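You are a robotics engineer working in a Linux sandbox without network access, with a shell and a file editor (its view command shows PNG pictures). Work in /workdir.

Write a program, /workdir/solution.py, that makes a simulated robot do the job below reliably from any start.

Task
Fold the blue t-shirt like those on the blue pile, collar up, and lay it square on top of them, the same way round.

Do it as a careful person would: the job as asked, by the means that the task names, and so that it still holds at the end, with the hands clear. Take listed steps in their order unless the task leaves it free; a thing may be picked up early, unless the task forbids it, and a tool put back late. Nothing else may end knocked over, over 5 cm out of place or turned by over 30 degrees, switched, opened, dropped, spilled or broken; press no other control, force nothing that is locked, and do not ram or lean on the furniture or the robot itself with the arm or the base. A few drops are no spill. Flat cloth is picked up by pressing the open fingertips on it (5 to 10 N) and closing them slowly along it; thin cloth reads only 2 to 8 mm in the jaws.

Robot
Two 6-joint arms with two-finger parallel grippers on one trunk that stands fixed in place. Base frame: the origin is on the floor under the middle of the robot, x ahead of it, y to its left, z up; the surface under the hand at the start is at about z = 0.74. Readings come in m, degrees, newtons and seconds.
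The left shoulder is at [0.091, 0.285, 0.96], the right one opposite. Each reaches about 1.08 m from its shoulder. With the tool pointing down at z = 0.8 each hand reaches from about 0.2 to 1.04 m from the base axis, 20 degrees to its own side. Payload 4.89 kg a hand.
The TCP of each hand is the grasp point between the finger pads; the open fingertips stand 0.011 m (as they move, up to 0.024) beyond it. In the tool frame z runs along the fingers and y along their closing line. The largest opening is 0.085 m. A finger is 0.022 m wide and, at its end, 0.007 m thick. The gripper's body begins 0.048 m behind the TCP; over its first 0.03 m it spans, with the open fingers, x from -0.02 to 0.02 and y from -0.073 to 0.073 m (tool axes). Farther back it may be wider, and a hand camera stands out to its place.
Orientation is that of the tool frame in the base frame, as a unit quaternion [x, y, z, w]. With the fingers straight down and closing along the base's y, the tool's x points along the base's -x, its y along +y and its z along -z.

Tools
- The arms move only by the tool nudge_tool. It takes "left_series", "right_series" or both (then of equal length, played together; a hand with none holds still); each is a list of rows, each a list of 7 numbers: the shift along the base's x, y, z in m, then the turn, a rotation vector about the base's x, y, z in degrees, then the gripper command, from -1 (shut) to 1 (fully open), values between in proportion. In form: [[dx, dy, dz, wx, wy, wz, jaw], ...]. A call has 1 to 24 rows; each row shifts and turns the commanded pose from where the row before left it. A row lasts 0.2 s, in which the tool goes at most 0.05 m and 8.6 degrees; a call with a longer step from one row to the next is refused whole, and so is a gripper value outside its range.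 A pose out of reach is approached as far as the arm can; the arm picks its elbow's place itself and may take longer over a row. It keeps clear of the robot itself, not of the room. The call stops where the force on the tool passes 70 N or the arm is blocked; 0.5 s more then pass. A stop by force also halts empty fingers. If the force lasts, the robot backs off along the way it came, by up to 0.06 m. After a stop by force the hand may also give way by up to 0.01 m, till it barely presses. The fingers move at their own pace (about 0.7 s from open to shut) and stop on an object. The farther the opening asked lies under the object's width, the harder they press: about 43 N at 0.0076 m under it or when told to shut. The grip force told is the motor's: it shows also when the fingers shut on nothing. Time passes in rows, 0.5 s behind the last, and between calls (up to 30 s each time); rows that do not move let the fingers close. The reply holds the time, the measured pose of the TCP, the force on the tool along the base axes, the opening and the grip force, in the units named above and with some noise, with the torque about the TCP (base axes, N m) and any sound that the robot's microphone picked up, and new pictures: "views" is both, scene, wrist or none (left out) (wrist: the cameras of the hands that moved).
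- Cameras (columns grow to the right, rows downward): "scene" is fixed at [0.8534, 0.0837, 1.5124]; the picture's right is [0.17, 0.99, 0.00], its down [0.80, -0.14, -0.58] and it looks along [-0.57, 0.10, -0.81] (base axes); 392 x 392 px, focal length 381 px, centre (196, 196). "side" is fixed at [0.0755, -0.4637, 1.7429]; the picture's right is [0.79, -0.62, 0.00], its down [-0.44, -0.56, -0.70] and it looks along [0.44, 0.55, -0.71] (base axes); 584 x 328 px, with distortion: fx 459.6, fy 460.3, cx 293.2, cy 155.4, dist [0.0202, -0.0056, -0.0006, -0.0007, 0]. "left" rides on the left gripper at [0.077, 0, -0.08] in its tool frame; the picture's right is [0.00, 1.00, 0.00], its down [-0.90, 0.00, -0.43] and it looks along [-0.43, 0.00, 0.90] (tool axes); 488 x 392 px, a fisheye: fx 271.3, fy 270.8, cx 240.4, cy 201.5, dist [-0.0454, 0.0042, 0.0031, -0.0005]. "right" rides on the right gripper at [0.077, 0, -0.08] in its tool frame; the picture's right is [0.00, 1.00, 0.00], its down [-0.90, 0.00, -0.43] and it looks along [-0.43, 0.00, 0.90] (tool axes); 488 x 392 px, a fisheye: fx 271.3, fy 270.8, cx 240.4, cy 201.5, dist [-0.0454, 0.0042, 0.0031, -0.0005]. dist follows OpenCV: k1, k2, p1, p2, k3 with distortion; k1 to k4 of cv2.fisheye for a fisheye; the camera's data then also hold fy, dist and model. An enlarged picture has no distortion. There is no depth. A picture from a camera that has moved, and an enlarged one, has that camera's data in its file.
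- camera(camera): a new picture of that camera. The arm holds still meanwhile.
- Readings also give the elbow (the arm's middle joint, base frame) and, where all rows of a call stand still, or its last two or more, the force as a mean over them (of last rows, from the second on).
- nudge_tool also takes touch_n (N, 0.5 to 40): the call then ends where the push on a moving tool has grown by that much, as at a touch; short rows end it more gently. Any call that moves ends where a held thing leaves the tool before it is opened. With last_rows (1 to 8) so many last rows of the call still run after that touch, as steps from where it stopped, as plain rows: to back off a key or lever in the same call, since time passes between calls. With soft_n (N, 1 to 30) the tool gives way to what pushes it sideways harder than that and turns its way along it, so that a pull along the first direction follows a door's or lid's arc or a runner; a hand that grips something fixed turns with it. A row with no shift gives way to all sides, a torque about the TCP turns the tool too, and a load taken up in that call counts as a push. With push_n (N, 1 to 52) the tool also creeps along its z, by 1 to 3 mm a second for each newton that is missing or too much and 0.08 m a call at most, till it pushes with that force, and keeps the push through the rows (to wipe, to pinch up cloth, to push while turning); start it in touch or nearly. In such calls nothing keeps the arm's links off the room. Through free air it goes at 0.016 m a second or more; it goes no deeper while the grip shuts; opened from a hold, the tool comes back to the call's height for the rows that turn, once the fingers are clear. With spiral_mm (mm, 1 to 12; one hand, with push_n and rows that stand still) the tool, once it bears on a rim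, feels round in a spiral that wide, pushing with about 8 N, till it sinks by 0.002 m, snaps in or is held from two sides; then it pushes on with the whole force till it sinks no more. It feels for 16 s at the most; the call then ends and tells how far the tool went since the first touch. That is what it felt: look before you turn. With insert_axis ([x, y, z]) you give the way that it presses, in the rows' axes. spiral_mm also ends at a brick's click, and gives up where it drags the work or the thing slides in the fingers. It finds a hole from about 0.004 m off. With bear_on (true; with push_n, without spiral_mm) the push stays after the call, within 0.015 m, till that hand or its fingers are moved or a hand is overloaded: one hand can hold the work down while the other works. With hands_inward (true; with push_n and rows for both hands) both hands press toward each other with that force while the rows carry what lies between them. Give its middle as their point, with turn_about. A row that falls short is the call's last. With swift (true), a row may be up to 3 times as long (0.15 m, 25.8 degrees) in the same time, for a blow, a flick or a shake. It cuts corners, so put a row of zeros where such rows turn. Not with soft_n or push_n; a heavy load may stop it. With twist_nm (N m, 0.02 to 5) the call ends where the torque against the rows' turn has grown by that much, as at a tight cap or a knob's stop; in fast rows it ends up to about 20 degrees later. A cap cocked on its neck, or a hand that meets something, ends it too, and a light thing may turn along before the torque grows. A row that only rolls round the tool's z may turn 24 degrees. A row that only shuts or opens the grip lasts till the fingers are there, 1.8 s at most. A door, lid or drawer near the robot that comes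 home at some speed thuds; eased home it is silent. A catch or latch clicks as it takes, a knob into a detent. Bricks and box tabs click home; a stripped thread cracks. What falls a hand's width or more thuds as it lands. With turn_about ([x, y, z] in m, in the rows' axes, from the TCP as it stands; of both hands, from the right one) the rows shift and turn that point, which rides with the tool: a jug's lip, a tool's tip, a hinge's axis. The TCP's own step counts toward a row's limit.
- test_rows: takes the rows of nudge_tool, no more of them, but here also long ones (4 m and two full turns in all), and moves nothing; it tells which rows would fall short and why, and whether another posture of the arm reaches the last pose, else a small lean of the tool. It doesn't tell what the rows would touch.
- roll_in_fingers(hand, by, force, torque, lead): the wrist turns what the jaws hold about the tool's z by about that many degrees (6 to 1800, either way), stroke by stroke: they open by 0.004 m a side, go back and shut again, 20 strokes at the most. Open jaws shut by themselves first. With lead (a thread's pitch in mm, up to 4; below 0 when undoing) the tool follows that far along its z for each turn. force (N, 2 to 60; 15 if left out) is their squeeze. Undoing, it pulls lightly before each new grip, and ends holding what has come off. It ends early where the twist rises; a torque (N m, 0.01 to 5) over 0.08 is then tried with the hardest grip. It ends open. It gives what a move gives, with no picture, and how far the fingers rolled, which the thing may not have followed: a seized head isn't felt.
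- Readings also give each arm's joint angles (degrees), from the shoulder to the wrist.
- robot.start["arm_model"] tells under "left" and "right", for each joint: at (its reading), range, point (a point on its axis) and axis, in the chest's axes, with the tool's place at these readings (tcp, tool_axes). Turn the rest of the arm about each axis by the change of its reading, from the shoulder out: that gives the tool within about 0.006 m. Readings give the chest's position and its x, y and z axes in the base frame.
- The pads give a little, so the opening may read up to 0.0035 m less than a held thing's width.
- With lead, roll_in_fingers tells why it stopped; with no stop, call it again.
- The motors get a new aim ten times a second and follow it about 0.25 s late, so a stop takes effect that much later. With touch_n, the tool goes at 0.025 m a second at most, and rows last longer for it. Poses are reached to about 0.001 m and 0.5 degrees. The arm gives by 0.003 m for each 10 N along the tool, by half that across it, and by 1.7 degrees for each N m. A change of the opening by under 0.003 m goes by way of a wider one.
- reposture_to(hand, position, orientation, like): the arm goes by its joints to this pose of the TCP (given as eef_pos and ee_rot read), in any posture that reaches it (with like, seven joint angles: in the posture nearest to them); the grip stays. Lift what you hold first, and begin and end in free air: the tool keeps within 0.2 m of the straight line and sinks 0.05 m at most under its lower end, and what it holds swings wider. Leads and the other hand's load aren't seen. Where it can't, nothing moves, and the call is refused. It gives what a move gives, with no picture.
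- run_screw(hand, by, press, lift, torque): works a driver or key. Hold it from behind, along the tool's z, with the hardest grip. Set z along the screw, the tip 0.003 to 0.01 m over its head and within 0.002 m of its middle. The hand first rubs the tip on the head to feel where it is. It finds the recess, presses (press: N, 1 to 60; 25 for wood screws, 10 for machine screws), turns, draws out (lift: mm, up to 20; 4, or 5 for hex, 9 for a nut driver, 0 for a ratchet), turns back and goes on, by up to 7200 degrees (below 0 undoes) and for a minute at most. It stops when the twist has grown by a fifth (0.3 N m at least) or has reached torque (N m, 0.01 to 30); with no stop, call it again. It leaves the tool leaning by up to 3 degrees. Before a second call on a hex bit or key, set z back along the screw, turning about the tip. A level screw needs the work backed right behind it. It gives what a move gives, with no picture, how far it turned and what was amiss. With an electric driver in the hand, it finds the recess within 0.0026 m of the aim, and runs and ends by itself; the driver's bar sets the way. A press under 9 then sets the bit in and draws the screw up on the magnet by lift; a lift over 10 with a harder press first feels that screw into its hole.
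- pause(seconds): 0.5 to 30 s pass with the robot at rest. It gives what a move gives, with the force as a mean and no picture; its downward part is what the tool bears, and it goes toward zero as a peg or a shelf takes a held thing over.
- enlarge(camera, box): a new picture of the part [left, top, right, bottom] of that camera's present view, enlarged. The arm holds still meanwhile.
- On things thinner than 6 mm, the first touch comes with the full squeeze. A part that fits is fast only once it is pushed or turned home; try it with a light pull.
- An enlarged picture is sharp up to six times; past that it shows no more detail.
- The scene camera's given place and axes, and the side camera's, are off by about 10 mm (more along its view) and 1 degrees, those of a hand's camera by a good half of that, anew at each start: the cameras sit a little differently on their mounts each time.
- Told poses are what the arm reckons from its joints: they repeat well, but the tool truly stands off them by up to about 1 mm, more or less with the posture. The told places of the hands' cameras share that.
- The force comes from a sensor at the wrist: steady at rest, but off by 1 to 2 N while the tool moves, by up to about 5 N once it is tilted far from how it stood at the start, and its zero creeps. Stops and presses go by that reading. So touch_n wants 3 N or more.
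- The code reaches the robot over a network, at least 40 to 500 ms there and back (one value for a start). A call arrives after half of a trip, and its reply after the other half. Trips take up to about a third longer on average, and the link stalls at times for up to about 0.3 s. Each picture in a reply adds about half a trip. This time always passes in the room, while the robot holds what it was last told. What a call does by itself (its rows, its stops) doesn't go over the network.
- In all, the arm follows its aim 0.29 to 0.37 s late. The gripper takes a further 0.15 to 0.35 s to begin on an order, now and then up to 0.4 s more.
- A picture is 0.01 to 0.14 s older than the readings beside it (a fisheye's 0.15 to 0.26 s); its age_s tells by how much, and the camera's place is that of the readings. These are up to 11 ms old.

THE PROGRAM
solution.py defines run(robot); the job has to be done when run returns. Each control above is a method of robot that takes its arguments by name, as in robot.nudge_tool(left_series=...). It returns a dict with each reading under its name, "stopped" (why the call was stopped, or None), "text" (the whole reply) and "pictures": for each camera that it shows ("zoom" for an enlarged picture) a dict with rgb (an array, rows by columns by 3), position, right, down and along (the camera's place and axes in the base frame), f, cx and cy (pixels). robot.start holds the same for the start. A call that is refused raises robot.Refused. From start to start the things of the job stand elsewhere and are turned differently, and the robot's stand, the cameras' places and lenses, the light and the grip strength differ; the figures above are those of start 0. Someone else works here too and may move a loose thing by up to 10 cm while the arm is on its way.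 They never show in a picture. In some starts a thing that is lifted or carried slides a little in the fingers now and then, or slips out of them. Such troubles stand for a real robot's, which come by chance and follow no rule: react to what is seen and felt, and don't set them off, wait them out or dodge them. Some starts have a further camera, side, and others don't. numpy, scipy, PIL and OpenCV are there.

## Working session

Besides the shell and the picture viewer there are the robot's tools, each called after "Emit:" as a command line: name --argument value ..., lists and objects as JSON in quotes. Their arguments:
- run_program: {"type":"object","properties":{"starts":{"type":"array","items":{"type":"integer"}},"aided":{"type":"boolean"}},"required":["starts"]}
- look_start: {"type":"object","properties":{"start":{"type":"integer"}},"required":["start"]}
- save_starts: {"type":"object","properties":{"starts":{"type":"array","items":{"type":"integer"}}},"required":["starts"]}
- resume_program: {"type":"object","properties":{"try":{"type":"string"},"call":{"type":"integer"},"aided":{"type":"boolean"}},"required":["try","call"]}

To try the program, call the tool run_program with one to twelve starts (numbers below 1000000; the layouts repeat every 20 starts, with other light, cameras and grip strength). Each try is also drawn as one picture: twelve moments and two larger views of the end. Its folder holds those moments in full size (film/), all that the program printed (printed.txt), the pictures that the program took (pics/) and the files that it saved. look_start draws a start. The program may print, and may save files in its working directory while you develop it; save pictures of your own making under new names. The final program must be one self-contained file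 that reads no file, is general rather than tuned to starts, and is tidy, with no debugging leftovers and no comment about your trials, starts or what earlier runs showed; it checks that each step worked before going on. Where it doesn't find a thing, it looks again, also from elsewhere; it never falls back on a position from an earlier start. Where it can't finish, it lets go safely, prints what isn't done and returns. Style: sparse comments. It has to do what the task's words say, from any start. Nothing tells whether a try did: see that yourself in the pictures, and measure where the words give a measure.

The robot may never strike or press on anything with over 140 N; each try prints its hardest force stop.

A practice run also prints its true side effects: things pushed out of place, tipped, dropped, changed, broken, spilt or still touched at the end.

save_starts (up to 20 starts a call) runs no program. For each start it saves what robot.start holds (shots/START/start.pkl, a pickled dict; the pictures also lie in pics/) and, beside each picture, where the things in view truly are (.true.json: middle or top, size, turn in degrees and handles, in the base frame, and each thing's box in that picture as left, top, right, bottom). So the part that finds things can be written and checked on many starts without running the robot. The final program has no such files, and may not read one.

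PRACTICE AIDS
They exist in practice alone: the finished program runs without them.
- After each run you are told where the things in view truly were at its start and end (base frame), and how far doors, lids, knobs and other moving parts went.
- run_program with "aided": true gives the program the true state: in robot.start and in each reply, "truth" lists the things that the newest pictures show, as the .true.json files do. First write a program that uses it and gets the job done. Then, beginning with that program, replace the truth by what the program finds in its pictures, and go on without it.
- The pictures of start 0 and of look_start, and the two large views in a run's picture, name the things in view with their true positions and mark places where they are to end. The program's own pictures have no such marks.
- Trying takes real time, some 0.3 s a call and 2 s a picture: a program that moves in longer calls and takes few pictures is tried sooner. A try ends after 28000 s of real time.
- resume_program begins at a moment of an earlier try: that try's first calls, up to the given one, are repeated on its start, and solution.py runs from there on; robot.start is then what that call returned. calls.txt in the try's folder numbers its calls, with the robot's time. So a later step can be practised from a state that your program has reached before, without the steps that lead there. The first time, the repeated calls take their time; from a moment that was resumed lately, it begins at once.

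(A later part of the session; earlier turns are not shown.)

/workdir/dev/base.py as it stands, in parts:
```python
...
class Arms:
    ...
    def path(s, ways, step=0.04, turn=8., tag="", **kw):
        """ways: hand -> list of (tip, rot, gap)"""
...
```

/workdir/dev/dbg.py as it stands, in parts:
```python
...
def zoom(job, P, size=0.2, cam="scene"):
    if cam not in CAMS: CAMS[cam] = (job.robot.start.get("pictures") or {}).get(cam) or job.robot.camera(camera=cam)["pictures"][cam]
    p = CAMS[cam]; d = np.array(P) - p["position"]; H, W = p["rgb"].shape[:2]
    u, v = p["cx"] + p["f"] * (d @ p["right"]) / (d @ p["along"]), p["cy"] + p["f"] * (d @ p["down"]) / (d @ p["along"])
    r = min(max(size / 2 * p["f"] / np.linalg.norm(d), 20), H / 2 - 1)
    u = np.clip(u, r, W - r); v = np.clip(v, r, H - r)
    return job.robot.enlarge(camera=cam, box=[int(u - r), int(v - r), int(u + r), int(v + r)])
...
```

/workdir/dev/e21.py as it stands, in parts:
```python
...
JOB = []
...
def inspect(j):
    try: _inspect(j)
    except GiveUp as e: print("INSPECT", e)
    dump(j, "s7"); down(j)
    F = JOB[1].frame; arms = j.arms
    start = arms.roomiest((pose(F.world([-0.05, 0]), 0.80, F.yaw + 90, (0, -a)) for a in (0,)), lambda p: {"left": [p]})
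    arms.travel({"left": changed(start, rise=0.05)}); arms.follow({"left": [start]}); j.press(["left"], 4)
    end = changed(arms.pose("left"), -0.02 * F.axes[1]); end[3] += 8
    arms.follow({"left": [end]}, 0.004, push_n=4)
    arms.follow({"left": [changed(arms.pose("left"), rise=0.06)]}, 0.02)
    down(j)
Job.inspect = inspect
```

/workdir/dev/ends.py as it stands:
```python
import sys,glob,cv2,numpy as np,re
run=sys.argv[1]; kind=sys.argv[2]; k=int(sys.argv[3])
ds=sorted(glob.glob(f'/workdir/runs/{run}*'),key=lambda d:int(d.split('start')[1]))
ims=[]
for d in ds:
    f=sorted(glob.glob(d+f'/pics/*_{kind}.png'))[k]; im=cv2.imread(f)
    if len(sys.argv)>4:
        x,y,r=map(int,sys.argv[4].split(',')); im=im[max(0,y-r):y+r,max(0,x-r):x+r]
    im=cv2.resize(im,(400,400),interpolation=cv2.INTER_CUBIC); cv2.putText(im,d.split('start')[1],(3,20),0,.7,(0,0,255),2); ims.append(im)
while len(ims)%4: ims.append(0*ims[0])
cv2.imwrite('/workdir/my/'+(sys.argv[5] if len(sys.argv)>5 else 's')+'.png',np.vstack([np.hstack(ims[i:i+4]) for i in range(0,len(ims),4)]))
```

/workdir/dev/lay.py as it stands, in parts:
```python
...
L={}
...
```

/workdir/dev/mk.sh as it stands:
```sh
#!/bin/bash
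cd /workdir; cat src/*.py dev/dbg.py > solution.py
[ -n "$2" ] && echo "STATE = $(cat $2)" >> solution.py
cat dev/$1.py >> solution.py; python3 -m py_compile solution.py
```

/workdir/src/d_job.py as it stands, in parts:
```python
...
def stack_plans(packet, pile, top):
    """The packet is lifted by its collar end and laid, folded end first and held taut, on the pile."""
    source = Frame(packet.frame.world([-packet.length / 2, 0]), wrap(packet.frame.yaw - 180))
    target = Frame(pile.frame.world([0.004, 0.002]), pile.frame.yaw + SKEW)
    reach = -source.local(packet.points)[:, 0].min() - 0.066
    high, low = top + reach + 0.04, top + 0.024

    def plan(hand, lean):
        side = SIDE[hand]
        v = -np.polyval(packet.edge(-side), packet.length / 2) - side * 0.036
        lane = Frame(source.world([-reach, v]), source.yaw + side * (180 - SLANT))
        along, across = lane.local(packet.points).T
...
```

```bash
cd /workdir; for n in 16 9 17; do echo == $n; sed -n '/DUMP s5/,$p' runs/027_start$n/log.txt | grep -v "ALL.*\(folded\|tray\)" | cut -c1-260; done; grep -c "left the tool" runs/027*/log.txt
```

```text
== 16
DUMP s5 147.8
[152.7|1390] n19 l:[0.577, 0.58, 0.865][-20, 10, -33] F[-0.5, -3.0] g35.5/0 r:[0.592, 0.357, 0.873][35, 20, -42] F[-1.3, -0.9] g35.2/0 
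DUMP s6 152.7
[156.9|1395] n17 l:[0.579, 0.447, 0.834][2, -10, 0] F[0.5, 1.6] g44.4/0 r:[0.45, -0.18, 1.02][0, 0, 0] F[0.0, -0.6] g85.1/0 
[162.6|1484] n24 l:[0.579, 0.447, 0.786][1, -10, 0] F[-1.0, 12.8] g55.9/3 
[168.2|1579] n24 l:[0.536, 0.446, 0.776][1, -10, 0] F[0.4, 9.6] g87.7/4 
[170.1|1617] n5 l:[0.536, 0.446, 0.812][1, -10, 0] F[0.9, 1.3] g85.1/0 stopped in row 5 (left hand): the held thing left the tool; the commanded pose is now the measured one stopped in row 5 (left hand): the held thing left the tool; the commanded pose is now 
[171.1|1619] n1 l:[0.535, 0.446, 0.823][1, -10, 0] F[0.5, 0.2] g85.1/0 
[173.4|1622] n7 l:[0.528, 0.435, 1.006][0, 18, -5] F[0.1, -2.4] g85.1/0 r:[0.45, -0.18, 1.02][0, 0, 0] F[-0.3, 0.1] g85.1/0 
   TRUTH {'corners': [[0.421, 0.364, 0.795], [0.605, 0.348, 0.792], [0.63, 0.507, 0.801], [0.421, 0.541, 0.797]], 'top_z': 0.819, 'own_corners': [[0.604, 0.463, 0.791], [0.615, 0.414, 0.789], [0.541, 0.499, 0.793], [0.527, 0.401, 0.795]], 'lies_open': 0.26, 'n
pile c[0.516, 0.452] yaw-3.5 L0.221 W0.189 taper0.001 fill0.98 over0.013
DUMP s7 173.4
[175.4|1626] n4 l:[0.532, 0.426, 0.97][1, 26, 0] F[0.7, -2.6] g85.1/0 r:[0.45, -0.18, 1.02][0, 0, 0] F[-0.5, -0.1] g85.1/0 
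ZOOM {'position': [0.5072, 0.4262, 1.0965], 'right': [-0.022, 0.9997, 0.0056], 'down': [0.9997, 0.022, -0.0008], 'along': [-0.001, 0.0056, -1.0], 'f': 263.0, 'cx': 244.6, 'cy': 247.1, 'age_s': 0.214} (488, 488, 3)
   ALL {'name': 'blue t-shirt', 'centre': [0.514, 0.451, 0.794], 'corners': [[0.421, 0.364, 0.795], [0.605, 0.348, 0.792], [0.63, 0.507, 0.801], [0.421, 0.541, 0.797]], 'top_z': 0.819, 'own_corners': [[0.604, 0.463, 0.791], [0.615, 0.414, 0.789], [0.541, 0.499
[179.7|1633] n16 l:[0.457, 0.445, 0.85][92, 0, 0] F[0.5, 0.4] g85.1/0 r:[0.45, -0.18, 1.02][0, 0, 0] F[-0.5, -0.4] g85.1/0 
[180.9|1635] n2 l:[0.457, 0.443, 0.8][91, 0, 0] F[0.1, 0.0] g85.1/0 
[182.7|1637] n5P l:[0.457, 0.443, 0.794][92, 0, 0] F[0.3, 0.3] g85.1/0 
[184.6|1660] n5P l:[0.457, 0.444, 0.788][92, 0, 0] F[0.7, 0.4] g85.1/0 
[186.4|1736] n5P l:[0.457, 0.444, 0.781][91, 0, 0] F[0.2, 1.7] g85.1/0 
[188.2|1784] n5P l:[0.457, 0.443, 0.78][91, 0, 0] F[0.4, 2.8] g85.1/1 
[190.0|1856] n5P l:[0.458, 0.424, 0.779][100, -1, 0] F[2.1, 2.9] g85.1/0 
[191.7|1896] n4 l:[0.457, 0.423, 0.838][100, 0, 0] F[0.0, -0.4] g85.1/0 
[195.9|2007] n17 l:[0.532, 0.426, 0.97][2, 25, 1] F[0.5, -3.7] g85.1/0 r:[0.45, -0.18, 1.02][0, 0, 0] F[-0.8, 0.0] g85.1/0 
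ZOOM {'position': [0.5065, 0.4271, 1.0967], 'right': [-0.0286, 0.9996, -0.0025], 'down': [0.9996, 0.0286, 0.0025], 'along': [0.0026, -0.0024, -1.0], 'f': 263.0, 'cx': 244.6, 'cy': 247.1, 'age_s': 0.219} (488, 488, 3)
   ALL {'name': 'blue t-shirt', 'centre': [0.541, 0.404, 0.849], 'corners': [[0.476, 0.313, 0.884], [0.539, 0.291, 0.827], [0.613, 0.519, 0.784], [0.529, 0.523, 0.815]], 'top_z': 0.993, 'own_corners': [[0.61, 0.458, 0.794], [0.617, 0.374, 0.795], [0.565, 0.362
[197.8|2063] n4 l:[0.533, 0.426, 0.98][2, 25, 1] F[0.4, -3.2] g85.1/0 r:[0.45, -0.18, 1.03][0, 0, 0] F[-0.3, -0.2] g85.1/0 
[199.8|2124] n6 l:[0.499, 0.279, 1.019][0, 0, 0] F[-0.2, 0.1] g85.1/0 r:[0.45, -0.18, 1.02][0, 0, 0] F[0.2, 0.3] g85.1/0 
== 9
DUMP s5 166.2
[171.6|1493] n19 l:[0.532, 0.56, 0.861][-17, 10, -32] F[-0.3, 1.2] g35.2/0 r:[0.558, 0.338, 0.869][38, 20, -43] F[0.5, 1.6] g35.2/0 
DUMP s6 171.6
[175.8|1497] n16 l:[0.539, 0.427, 0.83][5, 0, 0] F[0.2, 0.6] g45.2/0 r:[0.449, -0.18, 1.019][0, 0, 0] F[0.0, 0.1] g85.2/0 
[181.6|1579] n24 l:[0.54, 0.427, 0.784][5, -1, 1] F[-1.8, 15.9] g57.2/5 
[187.4|1717] n24 l:[0.496, 0.424, 0.773][5, 0, 0] F[0.7, 10.5] g87.2/0 
[189.4|1757] n5 l:[0.495, 0.424, 0.819][5, 0, 0] F[-1.0, -0.1] g85.2/0 
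[191.9|1760] n7 l:[0.487, 0.411, 1.002][0, 18, -5] F[0.6, -0.4] g85.2/0 r:[0.45, -0.181, 1.021][0, 0, 0] F[0.2, -0.1] g85.2/0 
   TRUTH {'corners': [[0.363, 0.516, 0.787], [0.39, 0.333, 0.784], [0.578, 0.348, 0.792], [0.559, 0.525, 0.799]], 'top_z': 0.817, 'own_corners': [[0.541, 0.477, 0.79], [0.563, 0.396, 0.793], [0.486, 0.462, 0.786], [0.456, 0.404, 0.793]], 'lies_open': 0.27, 'ne
pile c[0.474, 0.433] yaw4.2 L0.221 W0.198 taper0.009 fill0.98 over0.008
DUMP s7 191.9
[194.3|1765] n4 l:[0.493, 0.404, 0.97][5, 25, 2] F[1.2, 0.1] g85.2/0 r:[0.45, -0.179, 1.02][0, 0, 0] F[0.1, 0.0] g85.2/0 
ZOOM {'position': [0.469, 0.4019, 1.097], 'right': [-0.0874, 0.9962, 0.0016], 'down': [0.9962, 0.0875, -0.0014], 'along': [-0.0014, 0.0014, -1.0], 'f': 263.0, 'cx': 244.6, 'cy': 247.1, 'age_s': 0.205} (488, 488, 3)
   ALL {'name': 'blue t-shirt', 'centre': [0.468, 0.432, 0.794], 'corners': [[0.363, 0.516, 0.787], [0.39, 0.333, 0.784], [0.578, 0.348, 0.792], [0.559, 0.525, 0.799]], 'top_z': 0.817, 'own_corners': [[0.541, 0.477, 0.79], [0.563, 0.396, 0.793], [0.486, 0.462,
[199.0|1771] n16 l:[0.418, 0.417, 0.85][95, 0, 0] F[-1.3, 0.5] g85.2/0 r:[0.45, -0.179, 1.02][0, 0, 0] F[0.2, 0.5] g85.2/0 
[200.4|1772] n2 l:[0.418, 0.417, 0.8][95, 0, 0] F[0.1, 0.4] g85.2/0 
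[202.4|1785] n5P l:[0.417, 0.417, 0.795][95, 0, 0] F[-0.2, 0.6] g85.2/0 
[204.4|1788] n5P l:[0.417, 0.417, 0.788][95, 0, 0] F[-0.5, 1.4] g85.2/0 
[206.4|1790] n5P l:[0.417, 0.417, 0.786][95, 0, 0] F[-0.9, 0.4] g85.2/0 
[208.4|1792] n5P l:[0.417, 0.417, 0.781][95, 0, 0] F[-0.4, 0.6] g85.2/0 
[210.6|1843] n6P l:[0.419, 0.398, 0.778][103, 0, 0] F[0.8, 1.5] g85.6/1 
[212.5|1890] n4 l:[0.419, 0.396, 0.838][103, 0, 0] F[-0.7, 0.0] g85.2/0 
[216.9|2052] n17 l:[0.493, 0.403, 0.97][5, 25, 2] F[0.8, -0.5] g85.2/0 r:[0.45, -0.181, 1.02][0, 0, 0] F[0.8, -0.2] g85.2/0 
ZOOM {'position': [0.4688, 0.4015, 1.0963], 'right': [-0.096, 0.9953, 0.0002], 'down': [0.9953, 0.096, 0.0031], 'along': [0.003, 0.0005, -1.0], 'f': 263.0, 'cx': 244.6, 'cy': 247.1, 'age_s': 0.208} (488, 488, 3)
   ALL {'name': 'blue t-shirt', 'centre': [0.511, 0.383, 0.88], 'corners': [[0.452, 0.303, 0.893], [0.525, 0.282, 0.884], [0.55, 0.528, 0.791], [0.501, 0.527, 0.796]], 'top_z': 0.997, 'own_corners': [[0.547, 0.473, 0.794], [0.572, 0.347, 0.79], [0.534, 0.4, 0.
[219.2|2108] n4 l:[0.493, 0.403, 0.98][5, 25, 2] F[1.1, -0.3] g85.2/0 r:[0.45, -0.181, 1.029][0, 0, 0] F[0.5, 0.7] g85.2/0 
[221.5|2155] n6 l:[0.5, 0.28, 1.02][0, 0, 0] F[-0.5, -0.2] g85.2/0 r:[0.45, -0.18, 1.021][0, 0, 0] F[0.6, 1.1] g85.2/0 
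== 17
DUMP s5 188.4
[193.8|1555] n19 l:[0.512, 0.548, 0.861][-2, -10, -24] F[-0.5, -0.3] g34.7/0 r:[0.6, 0.338, 0.867][54, 20, -43] F[1.0, 0.0] g35.3/0 
DUMP s6 193.8
[199.0|1564] n17 l:[0.558, 0.421, 0.83][21, 0, 0] F[-0.5, 0.0] g45.2/0 r:[0.449, -0.179, 1.021][0, 0, 0] F[0.3, -0.4] g85.1/0 
[204.9|1678] n24 l:[0.56, 0.42, 0.783][21, -1, 1] F[-1.7, 14.8] g56.9/5 
[210.9|1866] n24 l:[0.518, 0.405, 0.773][21, 0, 0] F[0.4, 10.7] g87.7/1 
[213.0|1923] n5 l:[0.516, 0.405, 0.819][21, 0, 0] F[-0.4, -0.6] g85.1/0 
[215.5|1929] n7 l:[0.512, 0.385, 1.002][0, 18, -5] F[0.7, 0.6] g85.1/0 r:[0.45, -0.18, 1.02][0, 0, 0] F[0.1, 0.2] g85.1/0 
   TRUTH {'corners': [[0.363, 0.457, 0.803], [0.429, 0.281, 0.794], [0.617, 0.348, 0.8], [0.544, 0.518, 0.79]], 'top_z': 0.814, 'own_corners': [[0.545, 0.466, 0.79], [0.582, 0.395, 0.79], [0.503, 0.444, 0.787], [0.494, 0.374, 0.79]], 'lies_open': 0.28, 'neck':
pile c[0.491, 0.404] yaw18.1 L0.223 W0.196 taper-0.001 fill0.96 over0.009
DUMP s7 215.5
[218.4|1936] n6 l:[0.515, 0.384, 0.97][21, 24, 9] F[0.2, 0.5] g85.1/0 r:[0.451, -0.18, 1.02][0, 0, 0] F[-0.1, 0.1] g85.1/0 
ZOOM {'position': [0.4904, 0.3747, 1.0969], 'right': [-0.3603, 0.9328, -0.004], 'down': [0.9328, 0.3603, 0.0011], 'along': [0.0023, -0.0034, -1.0], 'f': 263.0, 'cx': 244.6, 'cy': 247.1, 'age_s': 0.185} (488, 488, 3)
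   ALL {'name': 'blue t-shirt', 'centre': [0.485, 0.401, 0.793], 'corners': [[0.363, 0.457, 0.803], [0.429, 0.281, 0.794], [0.617, 0.348, 0.8], [0.544, 0.518, 0.79]], 'top_z': 0.814, 'own_corners': [[0.545, 0.466, 0.79], [0.582, 0.395, 0.79], [0.503, 0.444, 0.
[223.3|1944] n16 l:[0.444, 0.377, 0.85][111, 0, 0] F[0.0, 0.1] g85.1/0 r:[0.451, -0.18, 1.02][0, 0, 0] F[0.0, -0.3] g85.1/0 
[224.7|1945] n2 l:[0.444, 0.376, 0.801][111, 0, 0] F[-0.6, -0.1] g85.1/0 
[226.8|1947] n5P l:[0.444, 0.376, 0.794][111, 0, 0] F[-0.4, 0.0] g85.1/0 
[228.9|1949] n5P l:[0.444, 0.376, 0.787][111, 0, 0] F[-0.2, 0.4] g85.1/0 
[231.0|1953] n5P l:[0.444, 0.376, 0.782][111, 0, 0] F[-0.1, 0.4] g85.1/0 
[233.0|2050] n5P l:[0.445, 0.377, 0.777][111, 0, 0] F[-0.2, 2.5] g85.1/0 
[235.1|2147] n5P l:[0.451, 0.359, 0.776][118, 0, 0] F[1.6, 3.3] g85.7/0 
[237.0|2284] n4 l:[0.451, 0.358, 0.835][118, 0, 0] F[0.1, -0.6] g85.1/0 
[241.4|2534] n17 l:[0.515, 0.384, 0.97][23, 24, 9] F[0.4, -0.1] g85.1/0 r:[0.449, -0.18, 1.019][0, 0, 0] F[0.1, 0.1] g85.1/0 
ZOOM {'position': [0.4913, 0.3727, 1.0964], 'right': [-0.3862, 0.9223, 0.0143], 'down': [0.9224, 0.3863, -0.0003], 'along': [-0.0058, 0.0131, -0.9999], 'f': 263.0, 'cx': 244.6, 'cy': 247.1, 'age_s': 0.216} (488, 488, 3)
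   ALL {'name': 'blue t-shirt', 'centre': [0.512, 0.385, 0.901], 'corners': [[0.441, 0.39, 0.916], [0.542, 0.271, 0.885], [0.605, 0.34, 0.896], [0.489, 0.488, 0.885]], 'top_z': 1.001, 'own_corners': [[0.538, 0.448, 0.794], [0.492, 0.361, 0.788], [0.508, 0.366,
[243.9|2696] n4 l:[0.514, 0.384, 0.98][23, 24, 9] F[-10.1, 8.4] g85.1/0 r:[0.449, -0.18, 1.029][0, 0, 0] F[0.3, 0.1] g85.1/0 
[246.4|2839] n7 l:[0.5, 0.28, 1.02][0, 1, 0] F[0.0, -0.6] g85.1/0 r:[0.45, -0.18, 1.02][0, 0, 0] F[0.1, 0.3] g85.1/0 
runs/027_start1/log.txt:0
runs/027_start10/log.txt:1
runs/027_start11/log.txt:0
runs/027_start12/log.txt:1
runs/027_start14/log.txt:0
runs/027_start15/log.txt:1
runs/027_start16/log.txt:1
runs/027_start17/log.txt:0
runs/027_start18/log.txt:0
runs/027_start3/log.txt:0
runs/027_start8/log.txt:0
runs/027_start9/log.txt:0
```

```bash
cd /workdir; python3 dev/ends.py 027 zoom 0; cp my/s.png my/s0.png; python3 dev/ends.py 027 zoom -1
```

```text
(no output)
```

View /workdir/my/s0.png

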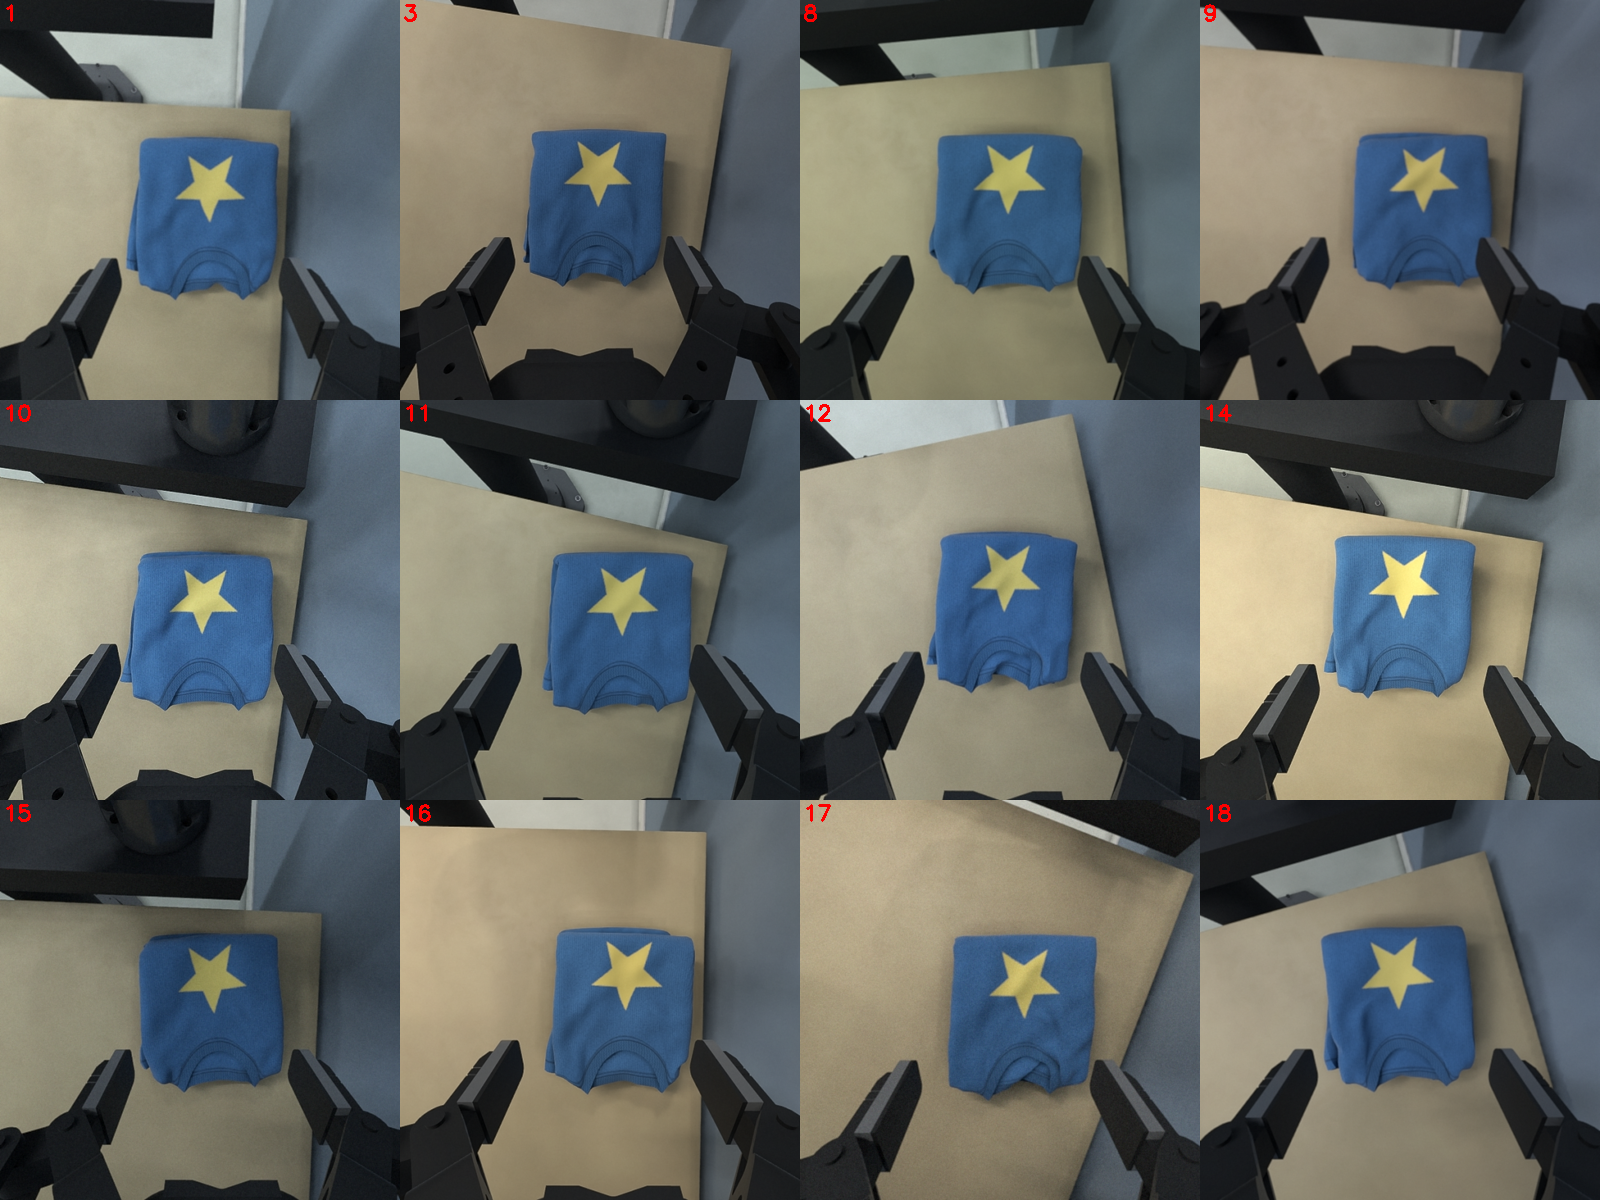

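View /workdir/my/s.png

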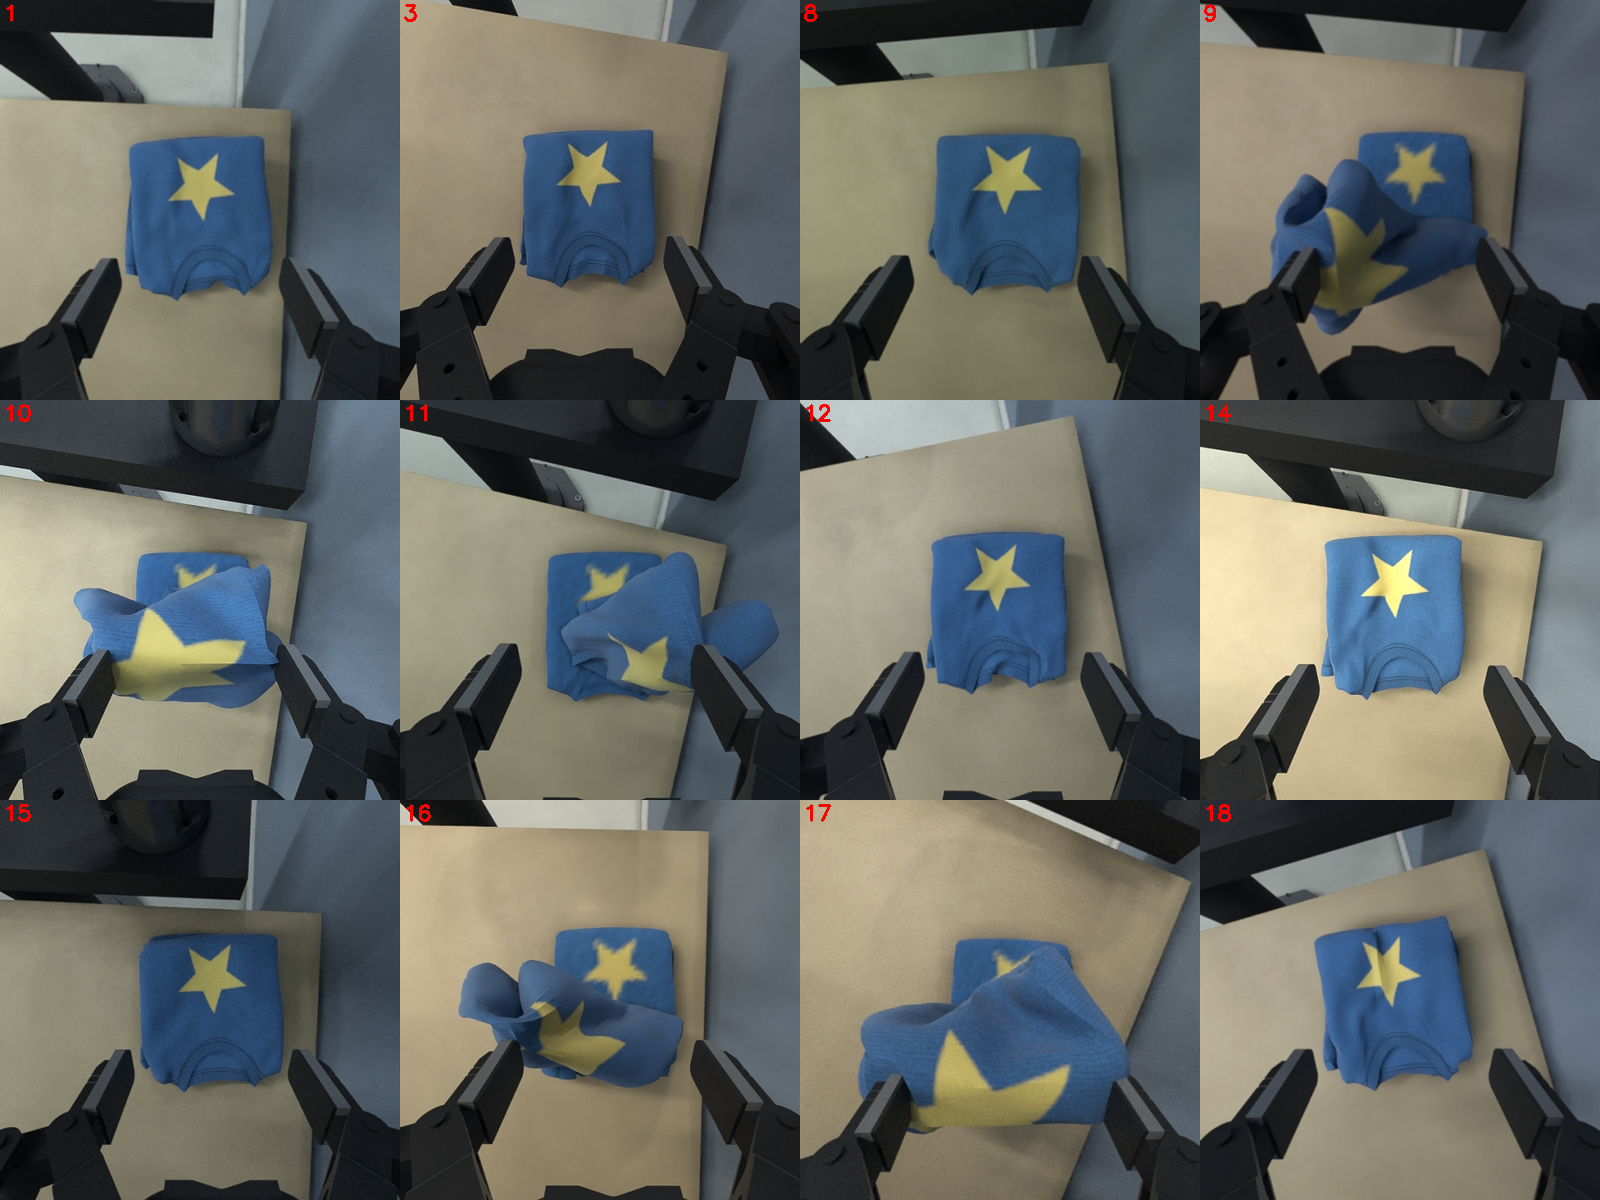

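```bash
cd /workdir; cat > dev/ext.py <<'E'
import sys,glob,re,numpy as np
sys.path.insert(0,'/workdir/dev')
from lay import L
ds=sorted(glob.glob(f'/workdir/runs/{sys.argv[1]}*'),key=lambda d:L[int(d.split('start')[1])%20]['pyaw'])
R=[]
for d in ds:
    n=int(d.split('start')[1]); l=L[n%20]; a=np.radians(l['pyaw']); A=np.array([[np.cos(a),np.sin(a)],[-np.sin(a),np.cos(a)]])
    txt=open(d+'/log.txt').read()
    if 'ZOOM' not in txt: print(n,'-'); continue
    part=txt[txt.index('ZOOM'):]
    z=eval(re.search(r'ZOOM (\{.*\})',part)[1]); t=eval(re.search(r"ALL (\{'name': 'blue t.*)",part)[1])
    def land(u,v,h):
        r=np.array(z['right'])*(u-z['cx'])/z['f']+np.array(z['down'])*(v-z['cy'])/z['f']+z['along']
        return ((z['position']+r*(h-z['position'][2])/r[2])[:2]-l['pile'])@A.T*1000
    b=t.get('box'); 
    um,vm=(b[0]+b[2])/2,(b[1]+b[3])/2
    e=[land(um,b[1],.797)[0],land(um,b[3],.795)[0],land(b[0],vm,.795)[1],land(b[2],vm,.795)[1]]
    c=(np.array(t['corners'])[:,:2]-l['pile'])@A.T*1000; nk=(np.array(t['neck'])[:2]-l['pile'])@A.T*1000; ce=(np.array(t['centre'])[:2]-l['pile'])@A.T*1000
    c=c[np.argsort(2*(c[:,0]>0)+(c[:,1]>0))]
    ln=re.findall(r'l:\[.*?\]\[-?\d+, (.*?)\].*r:\[.*?\]\[-?\d+, (.*?)\]',txt[:txt.rindex('DUMP s5')])[-1]
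    pk=re.findall(r'packet True c\S+ \S+ yaw(\S+) L(\S+) W(\S+)',txt)[-1]
    pl=re.findall(r'pile c(\[.*?\]) yaw(\S+)',txt[:txt.rindex('DUMP s5')])[-1]; pe=(np.array(eval(pl[0]))-l['pile'])@A.T*1000
    r=[*e,e[1]-e[0],e[3]-e[2],*c[:2,0],c[:2,1].mean(),np.ptp(c[:2,1]),*c[2:,0],c[2:,1].mean(),np.ptp(c[2:,1]),*nk,*ce,t['top_z']*1000-782,*pe,float(pl[1])-l['pyaw']]; R.append(r)
    fmt='u%4.0f..%3.0f v%4.0f..%3.0f L%3.0f W%3.0f | nose u%4.0f,%4.0f v%3.0f w%3.0f | top u%3.0f,%3.0f v%3.0f w%3.0f | neck %3.0f,%3.0f mid %3.0f,%3.0f z%2.0f | pile err %2.0f,%2.0f,%4.1f'
    print('%3d y%3d L%-8s R%-7s'%(n,l['pyaw'],*ln),fmt%tuple(r),*pk)
for f in (np.mean,np.std): print(' '*27,fmt%tuple(f(R,axis=0)))
E
python3 dev/ext.py 027; grep -m2 "ALL" runs/027_start1/log.txt
```

```text
   ALL {'name': 'blue t-shirt', 'centre': [0.452, 0.554, 0.793], 'corners': [[0.36, 0.648, 0.802], [0.357, 0.462, 0.783], [0.54, 0.448, 0.789], [0.549, 0.647, 0.788]], 'top_z': 0.812, 'own_corners': [[0.534, 0.571, 0.791], [0.544, 0.499, 0.79], [0.478, 0.594, 0.79], [0.466, 0.521, 0.79]], 'lies_open': 0.29, 'neck': [0.562, 0.567, 0.784]}
   ALL {'name': 'folded blue t-shirt', 'centre': [0.454, 0.545, 0.771], 'size': [0.189, 0.229, 0.021], 'yaw': -88.0, 'tilt': 0, 'foot_top_z': [0.761, 0.782]}Traceback (most recent call last):
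  File "/workdir/dev/ext.py", line 16, in <module>
    um,vm=(b[0]+b[2])/2,(b[1]+b[3])/2
           ~^^^
TypeError: 'NoneType' object is not subscriptable
```

```bash
cd /workdir; python3 - <<'E'
s=open('dev/ext.py').read()
s=s.replace("b=t.get('box'); ","""import cv2; from scipy import ndimage
    im=cv2.imread(sorted(glob.glob(d+'/pics/*zoom.png'))[0]).astype(float)+4; m=ndimage.binary_opening(ndimage.binary_fill_holes(np.log(im[...,0]/im[...,2])>.62),iterations=2); lb=ndimage.label(m)[0]; k=lb[250,260]; yy,xx=np.nonzero(lb==k); b=[xx.min(),yy.min(),xx.max()+1,yy.max()+1]""")
open('dev/ext.py','w').write(s)
E
python3 dev/ext.py 027
```

```text
 18 y-17 L10, -8   R20, -43 u-107..120 v-108..106 L227 W213 | nose u -87,-107 v-14 w183 | top u 89, 84 v -1 w192 | neck  99, 10 mid  -6, -6 z34 | pile err -3, 1, 1.2 178.7 0.231 0.185
 12 y-12 L-10, -8  R0, -52  u -97..125 v -98..109 L222 W207 | nose u -92, -84 v 10 w186 | top u 85,109 v-15 w182 | neck  96, -2 mid  -0,  6 z33 | pile err -2, 3, 0.4 178.0 0.226 0.181
  8 y -6 L10, -16  R20, -43 u -99..120 v-101..110 L218 W211 | nose u -96,-102 v  8 w186 | top u 91, 90 v 10 w178 | neck 104, 16 mid  -7,  9 z36 | pile err -5, 0, 1.1 180.1 0.226 0.182
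 16 y  1 L10, -24  R20, -43 u-100..119 v -92..114 L220 W207 | nose u -92, -89 v 10 w177 | top u 91,119 v-18 w159 | neck 108, 11 mid   2,  7 z37 | pile err -5, 1, 0.6 179.9 0.224 0.176
 15 y  2 L25, -24  R38, -36 u -99..120 v -81..118 L219 W199 | nose u -85,-103 v  6 w184 | top u101, 90 v 19 w177 | neck 106, 22 mid  -5,  8 z41 | pile err -3, 3, 1.1 177.0 0.229 0.186
  1 y  2 L10, -24  R20, -43 u -95..128 v -98..112 L223 W210 | nose u-100, -90 v 13 w186 | top u 83, 99 v -1 w199 | neck 109, 18 mid  -2,  9 z30 | pile err -5, 2, 0.8 180.5 0.230 0.185
  9 y  4 L10, -24  R20, -43 u-100..114 v -82..110 L214 W192 | nose u -87,-101 v 11 w184 | top u102, 95 v 10 w178 | neck 110, 15 mid  -2, 12 z35 | pile err -4, 1, 0.9 174.9 0.230 0.185
 10 y  7 L10, -30  R20, -43 u-104..117 v-104..108 L221 W212 | nose u -92,-100 v 13 w185 | top u 82, 94 v -5 w206 | neck 109, 12 mid  -4, 13 z35 | pile err -5, 3, 0.9 179.7 0.232 0.186
  3 y  8 L10, -16  R0, -52  u-101..114 v-103.. 92 L215 W195 | nose u -93, -97 v  5 w187 | top u 90,107 v-11 w173 | neck 102,  3 mid  -2,  1 z32 | pile err -3, 0, 0.9 178.7 0.226 0.181
 14 y  8 L10, -8   R20, -43 u -96..124 v -91..105 L220 W196 | nose u -95, -94 v  4 w186 | top u 80, 90 v -5 w187 | neck 105,  3 mid  -7,  2 z33 | pile err -6, 1, 0.7 179.9 0.228 0.180
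 11 y 11 L10, -30  R20, -43 u-110..113 v -92..116 L223 W208 | nose u -89,-105 v 13 w184 | top u 99, 88 v 16 w176 | neck 104, 20 mid  -8, 13 z33 | pile err -7, 1, 1.6 180.6 0.228 0.180
 17 y 20 L-10, -16 R20, -43 u-106..121 v -90..116 L227 W205 | nose u-103,-105 v 10 w188 | top u 97, 86 v  7 w185 | neck  85,  1 mid  -9, 10 z32 | pile err -6, 2, 1.1 179.1 0.231 0.184
                            u-101..120 v -95..110 L221 W205 | nose u -93, -98 v  7 w185 | top u 91, 96 v  0 w183 | neck 103, 11 mid  -4,  7 z34 | pile err -4, 2, 0.9
                            u   4..  4 v   8..  7 L  4 W  7 | nose u   5,   7 v  7 w  3 | top u  7, 10 v 11 w 12 | neck   7,  8 mid   3,  5 z 3 | pile err  1, 1, 0.3
```

```bash
cd /workdir; sed -i 's/pile.frame.world(\[0.004, 0.002\])/pile.frame.world([-0.003, -0.005])/' src/d_job.py
python3 - <<'E'
s=open('dev/e21.py').read()
s=s[:s.index('    F = JOB[1].frame; arms = j.arms')]+'Job.inspect = inspect\n'
open('dev/e22.py','w').write(s)
E
python3 dev/t7.py | cut -c1-70; bash dev/mk.sh e22
```

```text
0.314 0 [[10.0, 0.0], [20.0, -43.0]] 7 -8 58 [51. 18. 25.] 133 104
0.375 1 [[25.0, -8.0], [20.0, -43.0]] 11 -8 49 [62. 49. 25.] 152 91
0.197 2 [[10.0, -30.0], [20.0, -43.0]] 7 -8 11 [26. 21. 14.] 109 51
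0.354 3 [[10.0, -16.0], [20.0, -43.0]] 11 -8 27 [82. 80. 25.] 54 83
0.253 4 [[10.0, -16.0], [20.0, -43.0]] 11 -8 19 [37. 19. 14.] 39 77
0.255 5 [[-10.0, -8.0], [20.0, -43.0]] 2 -8 29 [36. 19. 15.] 79 85
0.287 6 [[10.0, -16.0], [20.0, -43.0]] 11 -8 32 [53. 43. 25.] 134 66
0.252 7 [[10.0, -16.0], [20.0, -43.0]] 11 -8 24 [17. 21.  8.] 64 64
0.267 8 [[25.0, -8.0], [20.0, -43.0]] 7 -8 41 [25. 25. 18.] 134 82
0.321 9 [[10.0, -16.0], [20.0, -43.0]] 2 -8 13 [86. 71. 25.] 107 62
0.186 10 [[10.0, -16.0], [20.0, -43.0]] 3 -8 16 [21. 22. 13.] 117 61
0.285 11 [[10.0, -24.0], [20.0, -43.0]] 11 -8 8 [40. 44. 25.] 111 58
0.379 12 [[10.0, -8.0], [0.0, -52.0]] 8 -8 47 [66. 53. 25.] 81 87
0.247 13 [[10.0, -24.0], [20.0, -43.0]] 11 -8 8 [14. 12.  0.] 52 58
0.304 14 [[10.0, 0.0], [20.0, -43.0]] 9 -8 49 [68. 56. 25.] 135 100
0.242 15 [[40.0, -24.0], [38.0, -36.0]] 11 -8 82 [46. 25. 25.] 171 116
0.246 16 [[10.0, -24.0], [20.0, -43.0]] 6 -8 2 [25. 14.  5.] 68 42
0.193 17 [[10.0, -16.0], [20.0, -43.0]] 11 -8 14 [22. 28. 15.] 24 81
0.328 18 [[10.0, -8.0], [20.0, -43.0]] 11 -8 49 [81. 77. 25.] 153 85
0.338 19 [[10.0, 0.0], [20.0, -43.0]] 7 -8 62 [71. 40. 25.] 130 102
```

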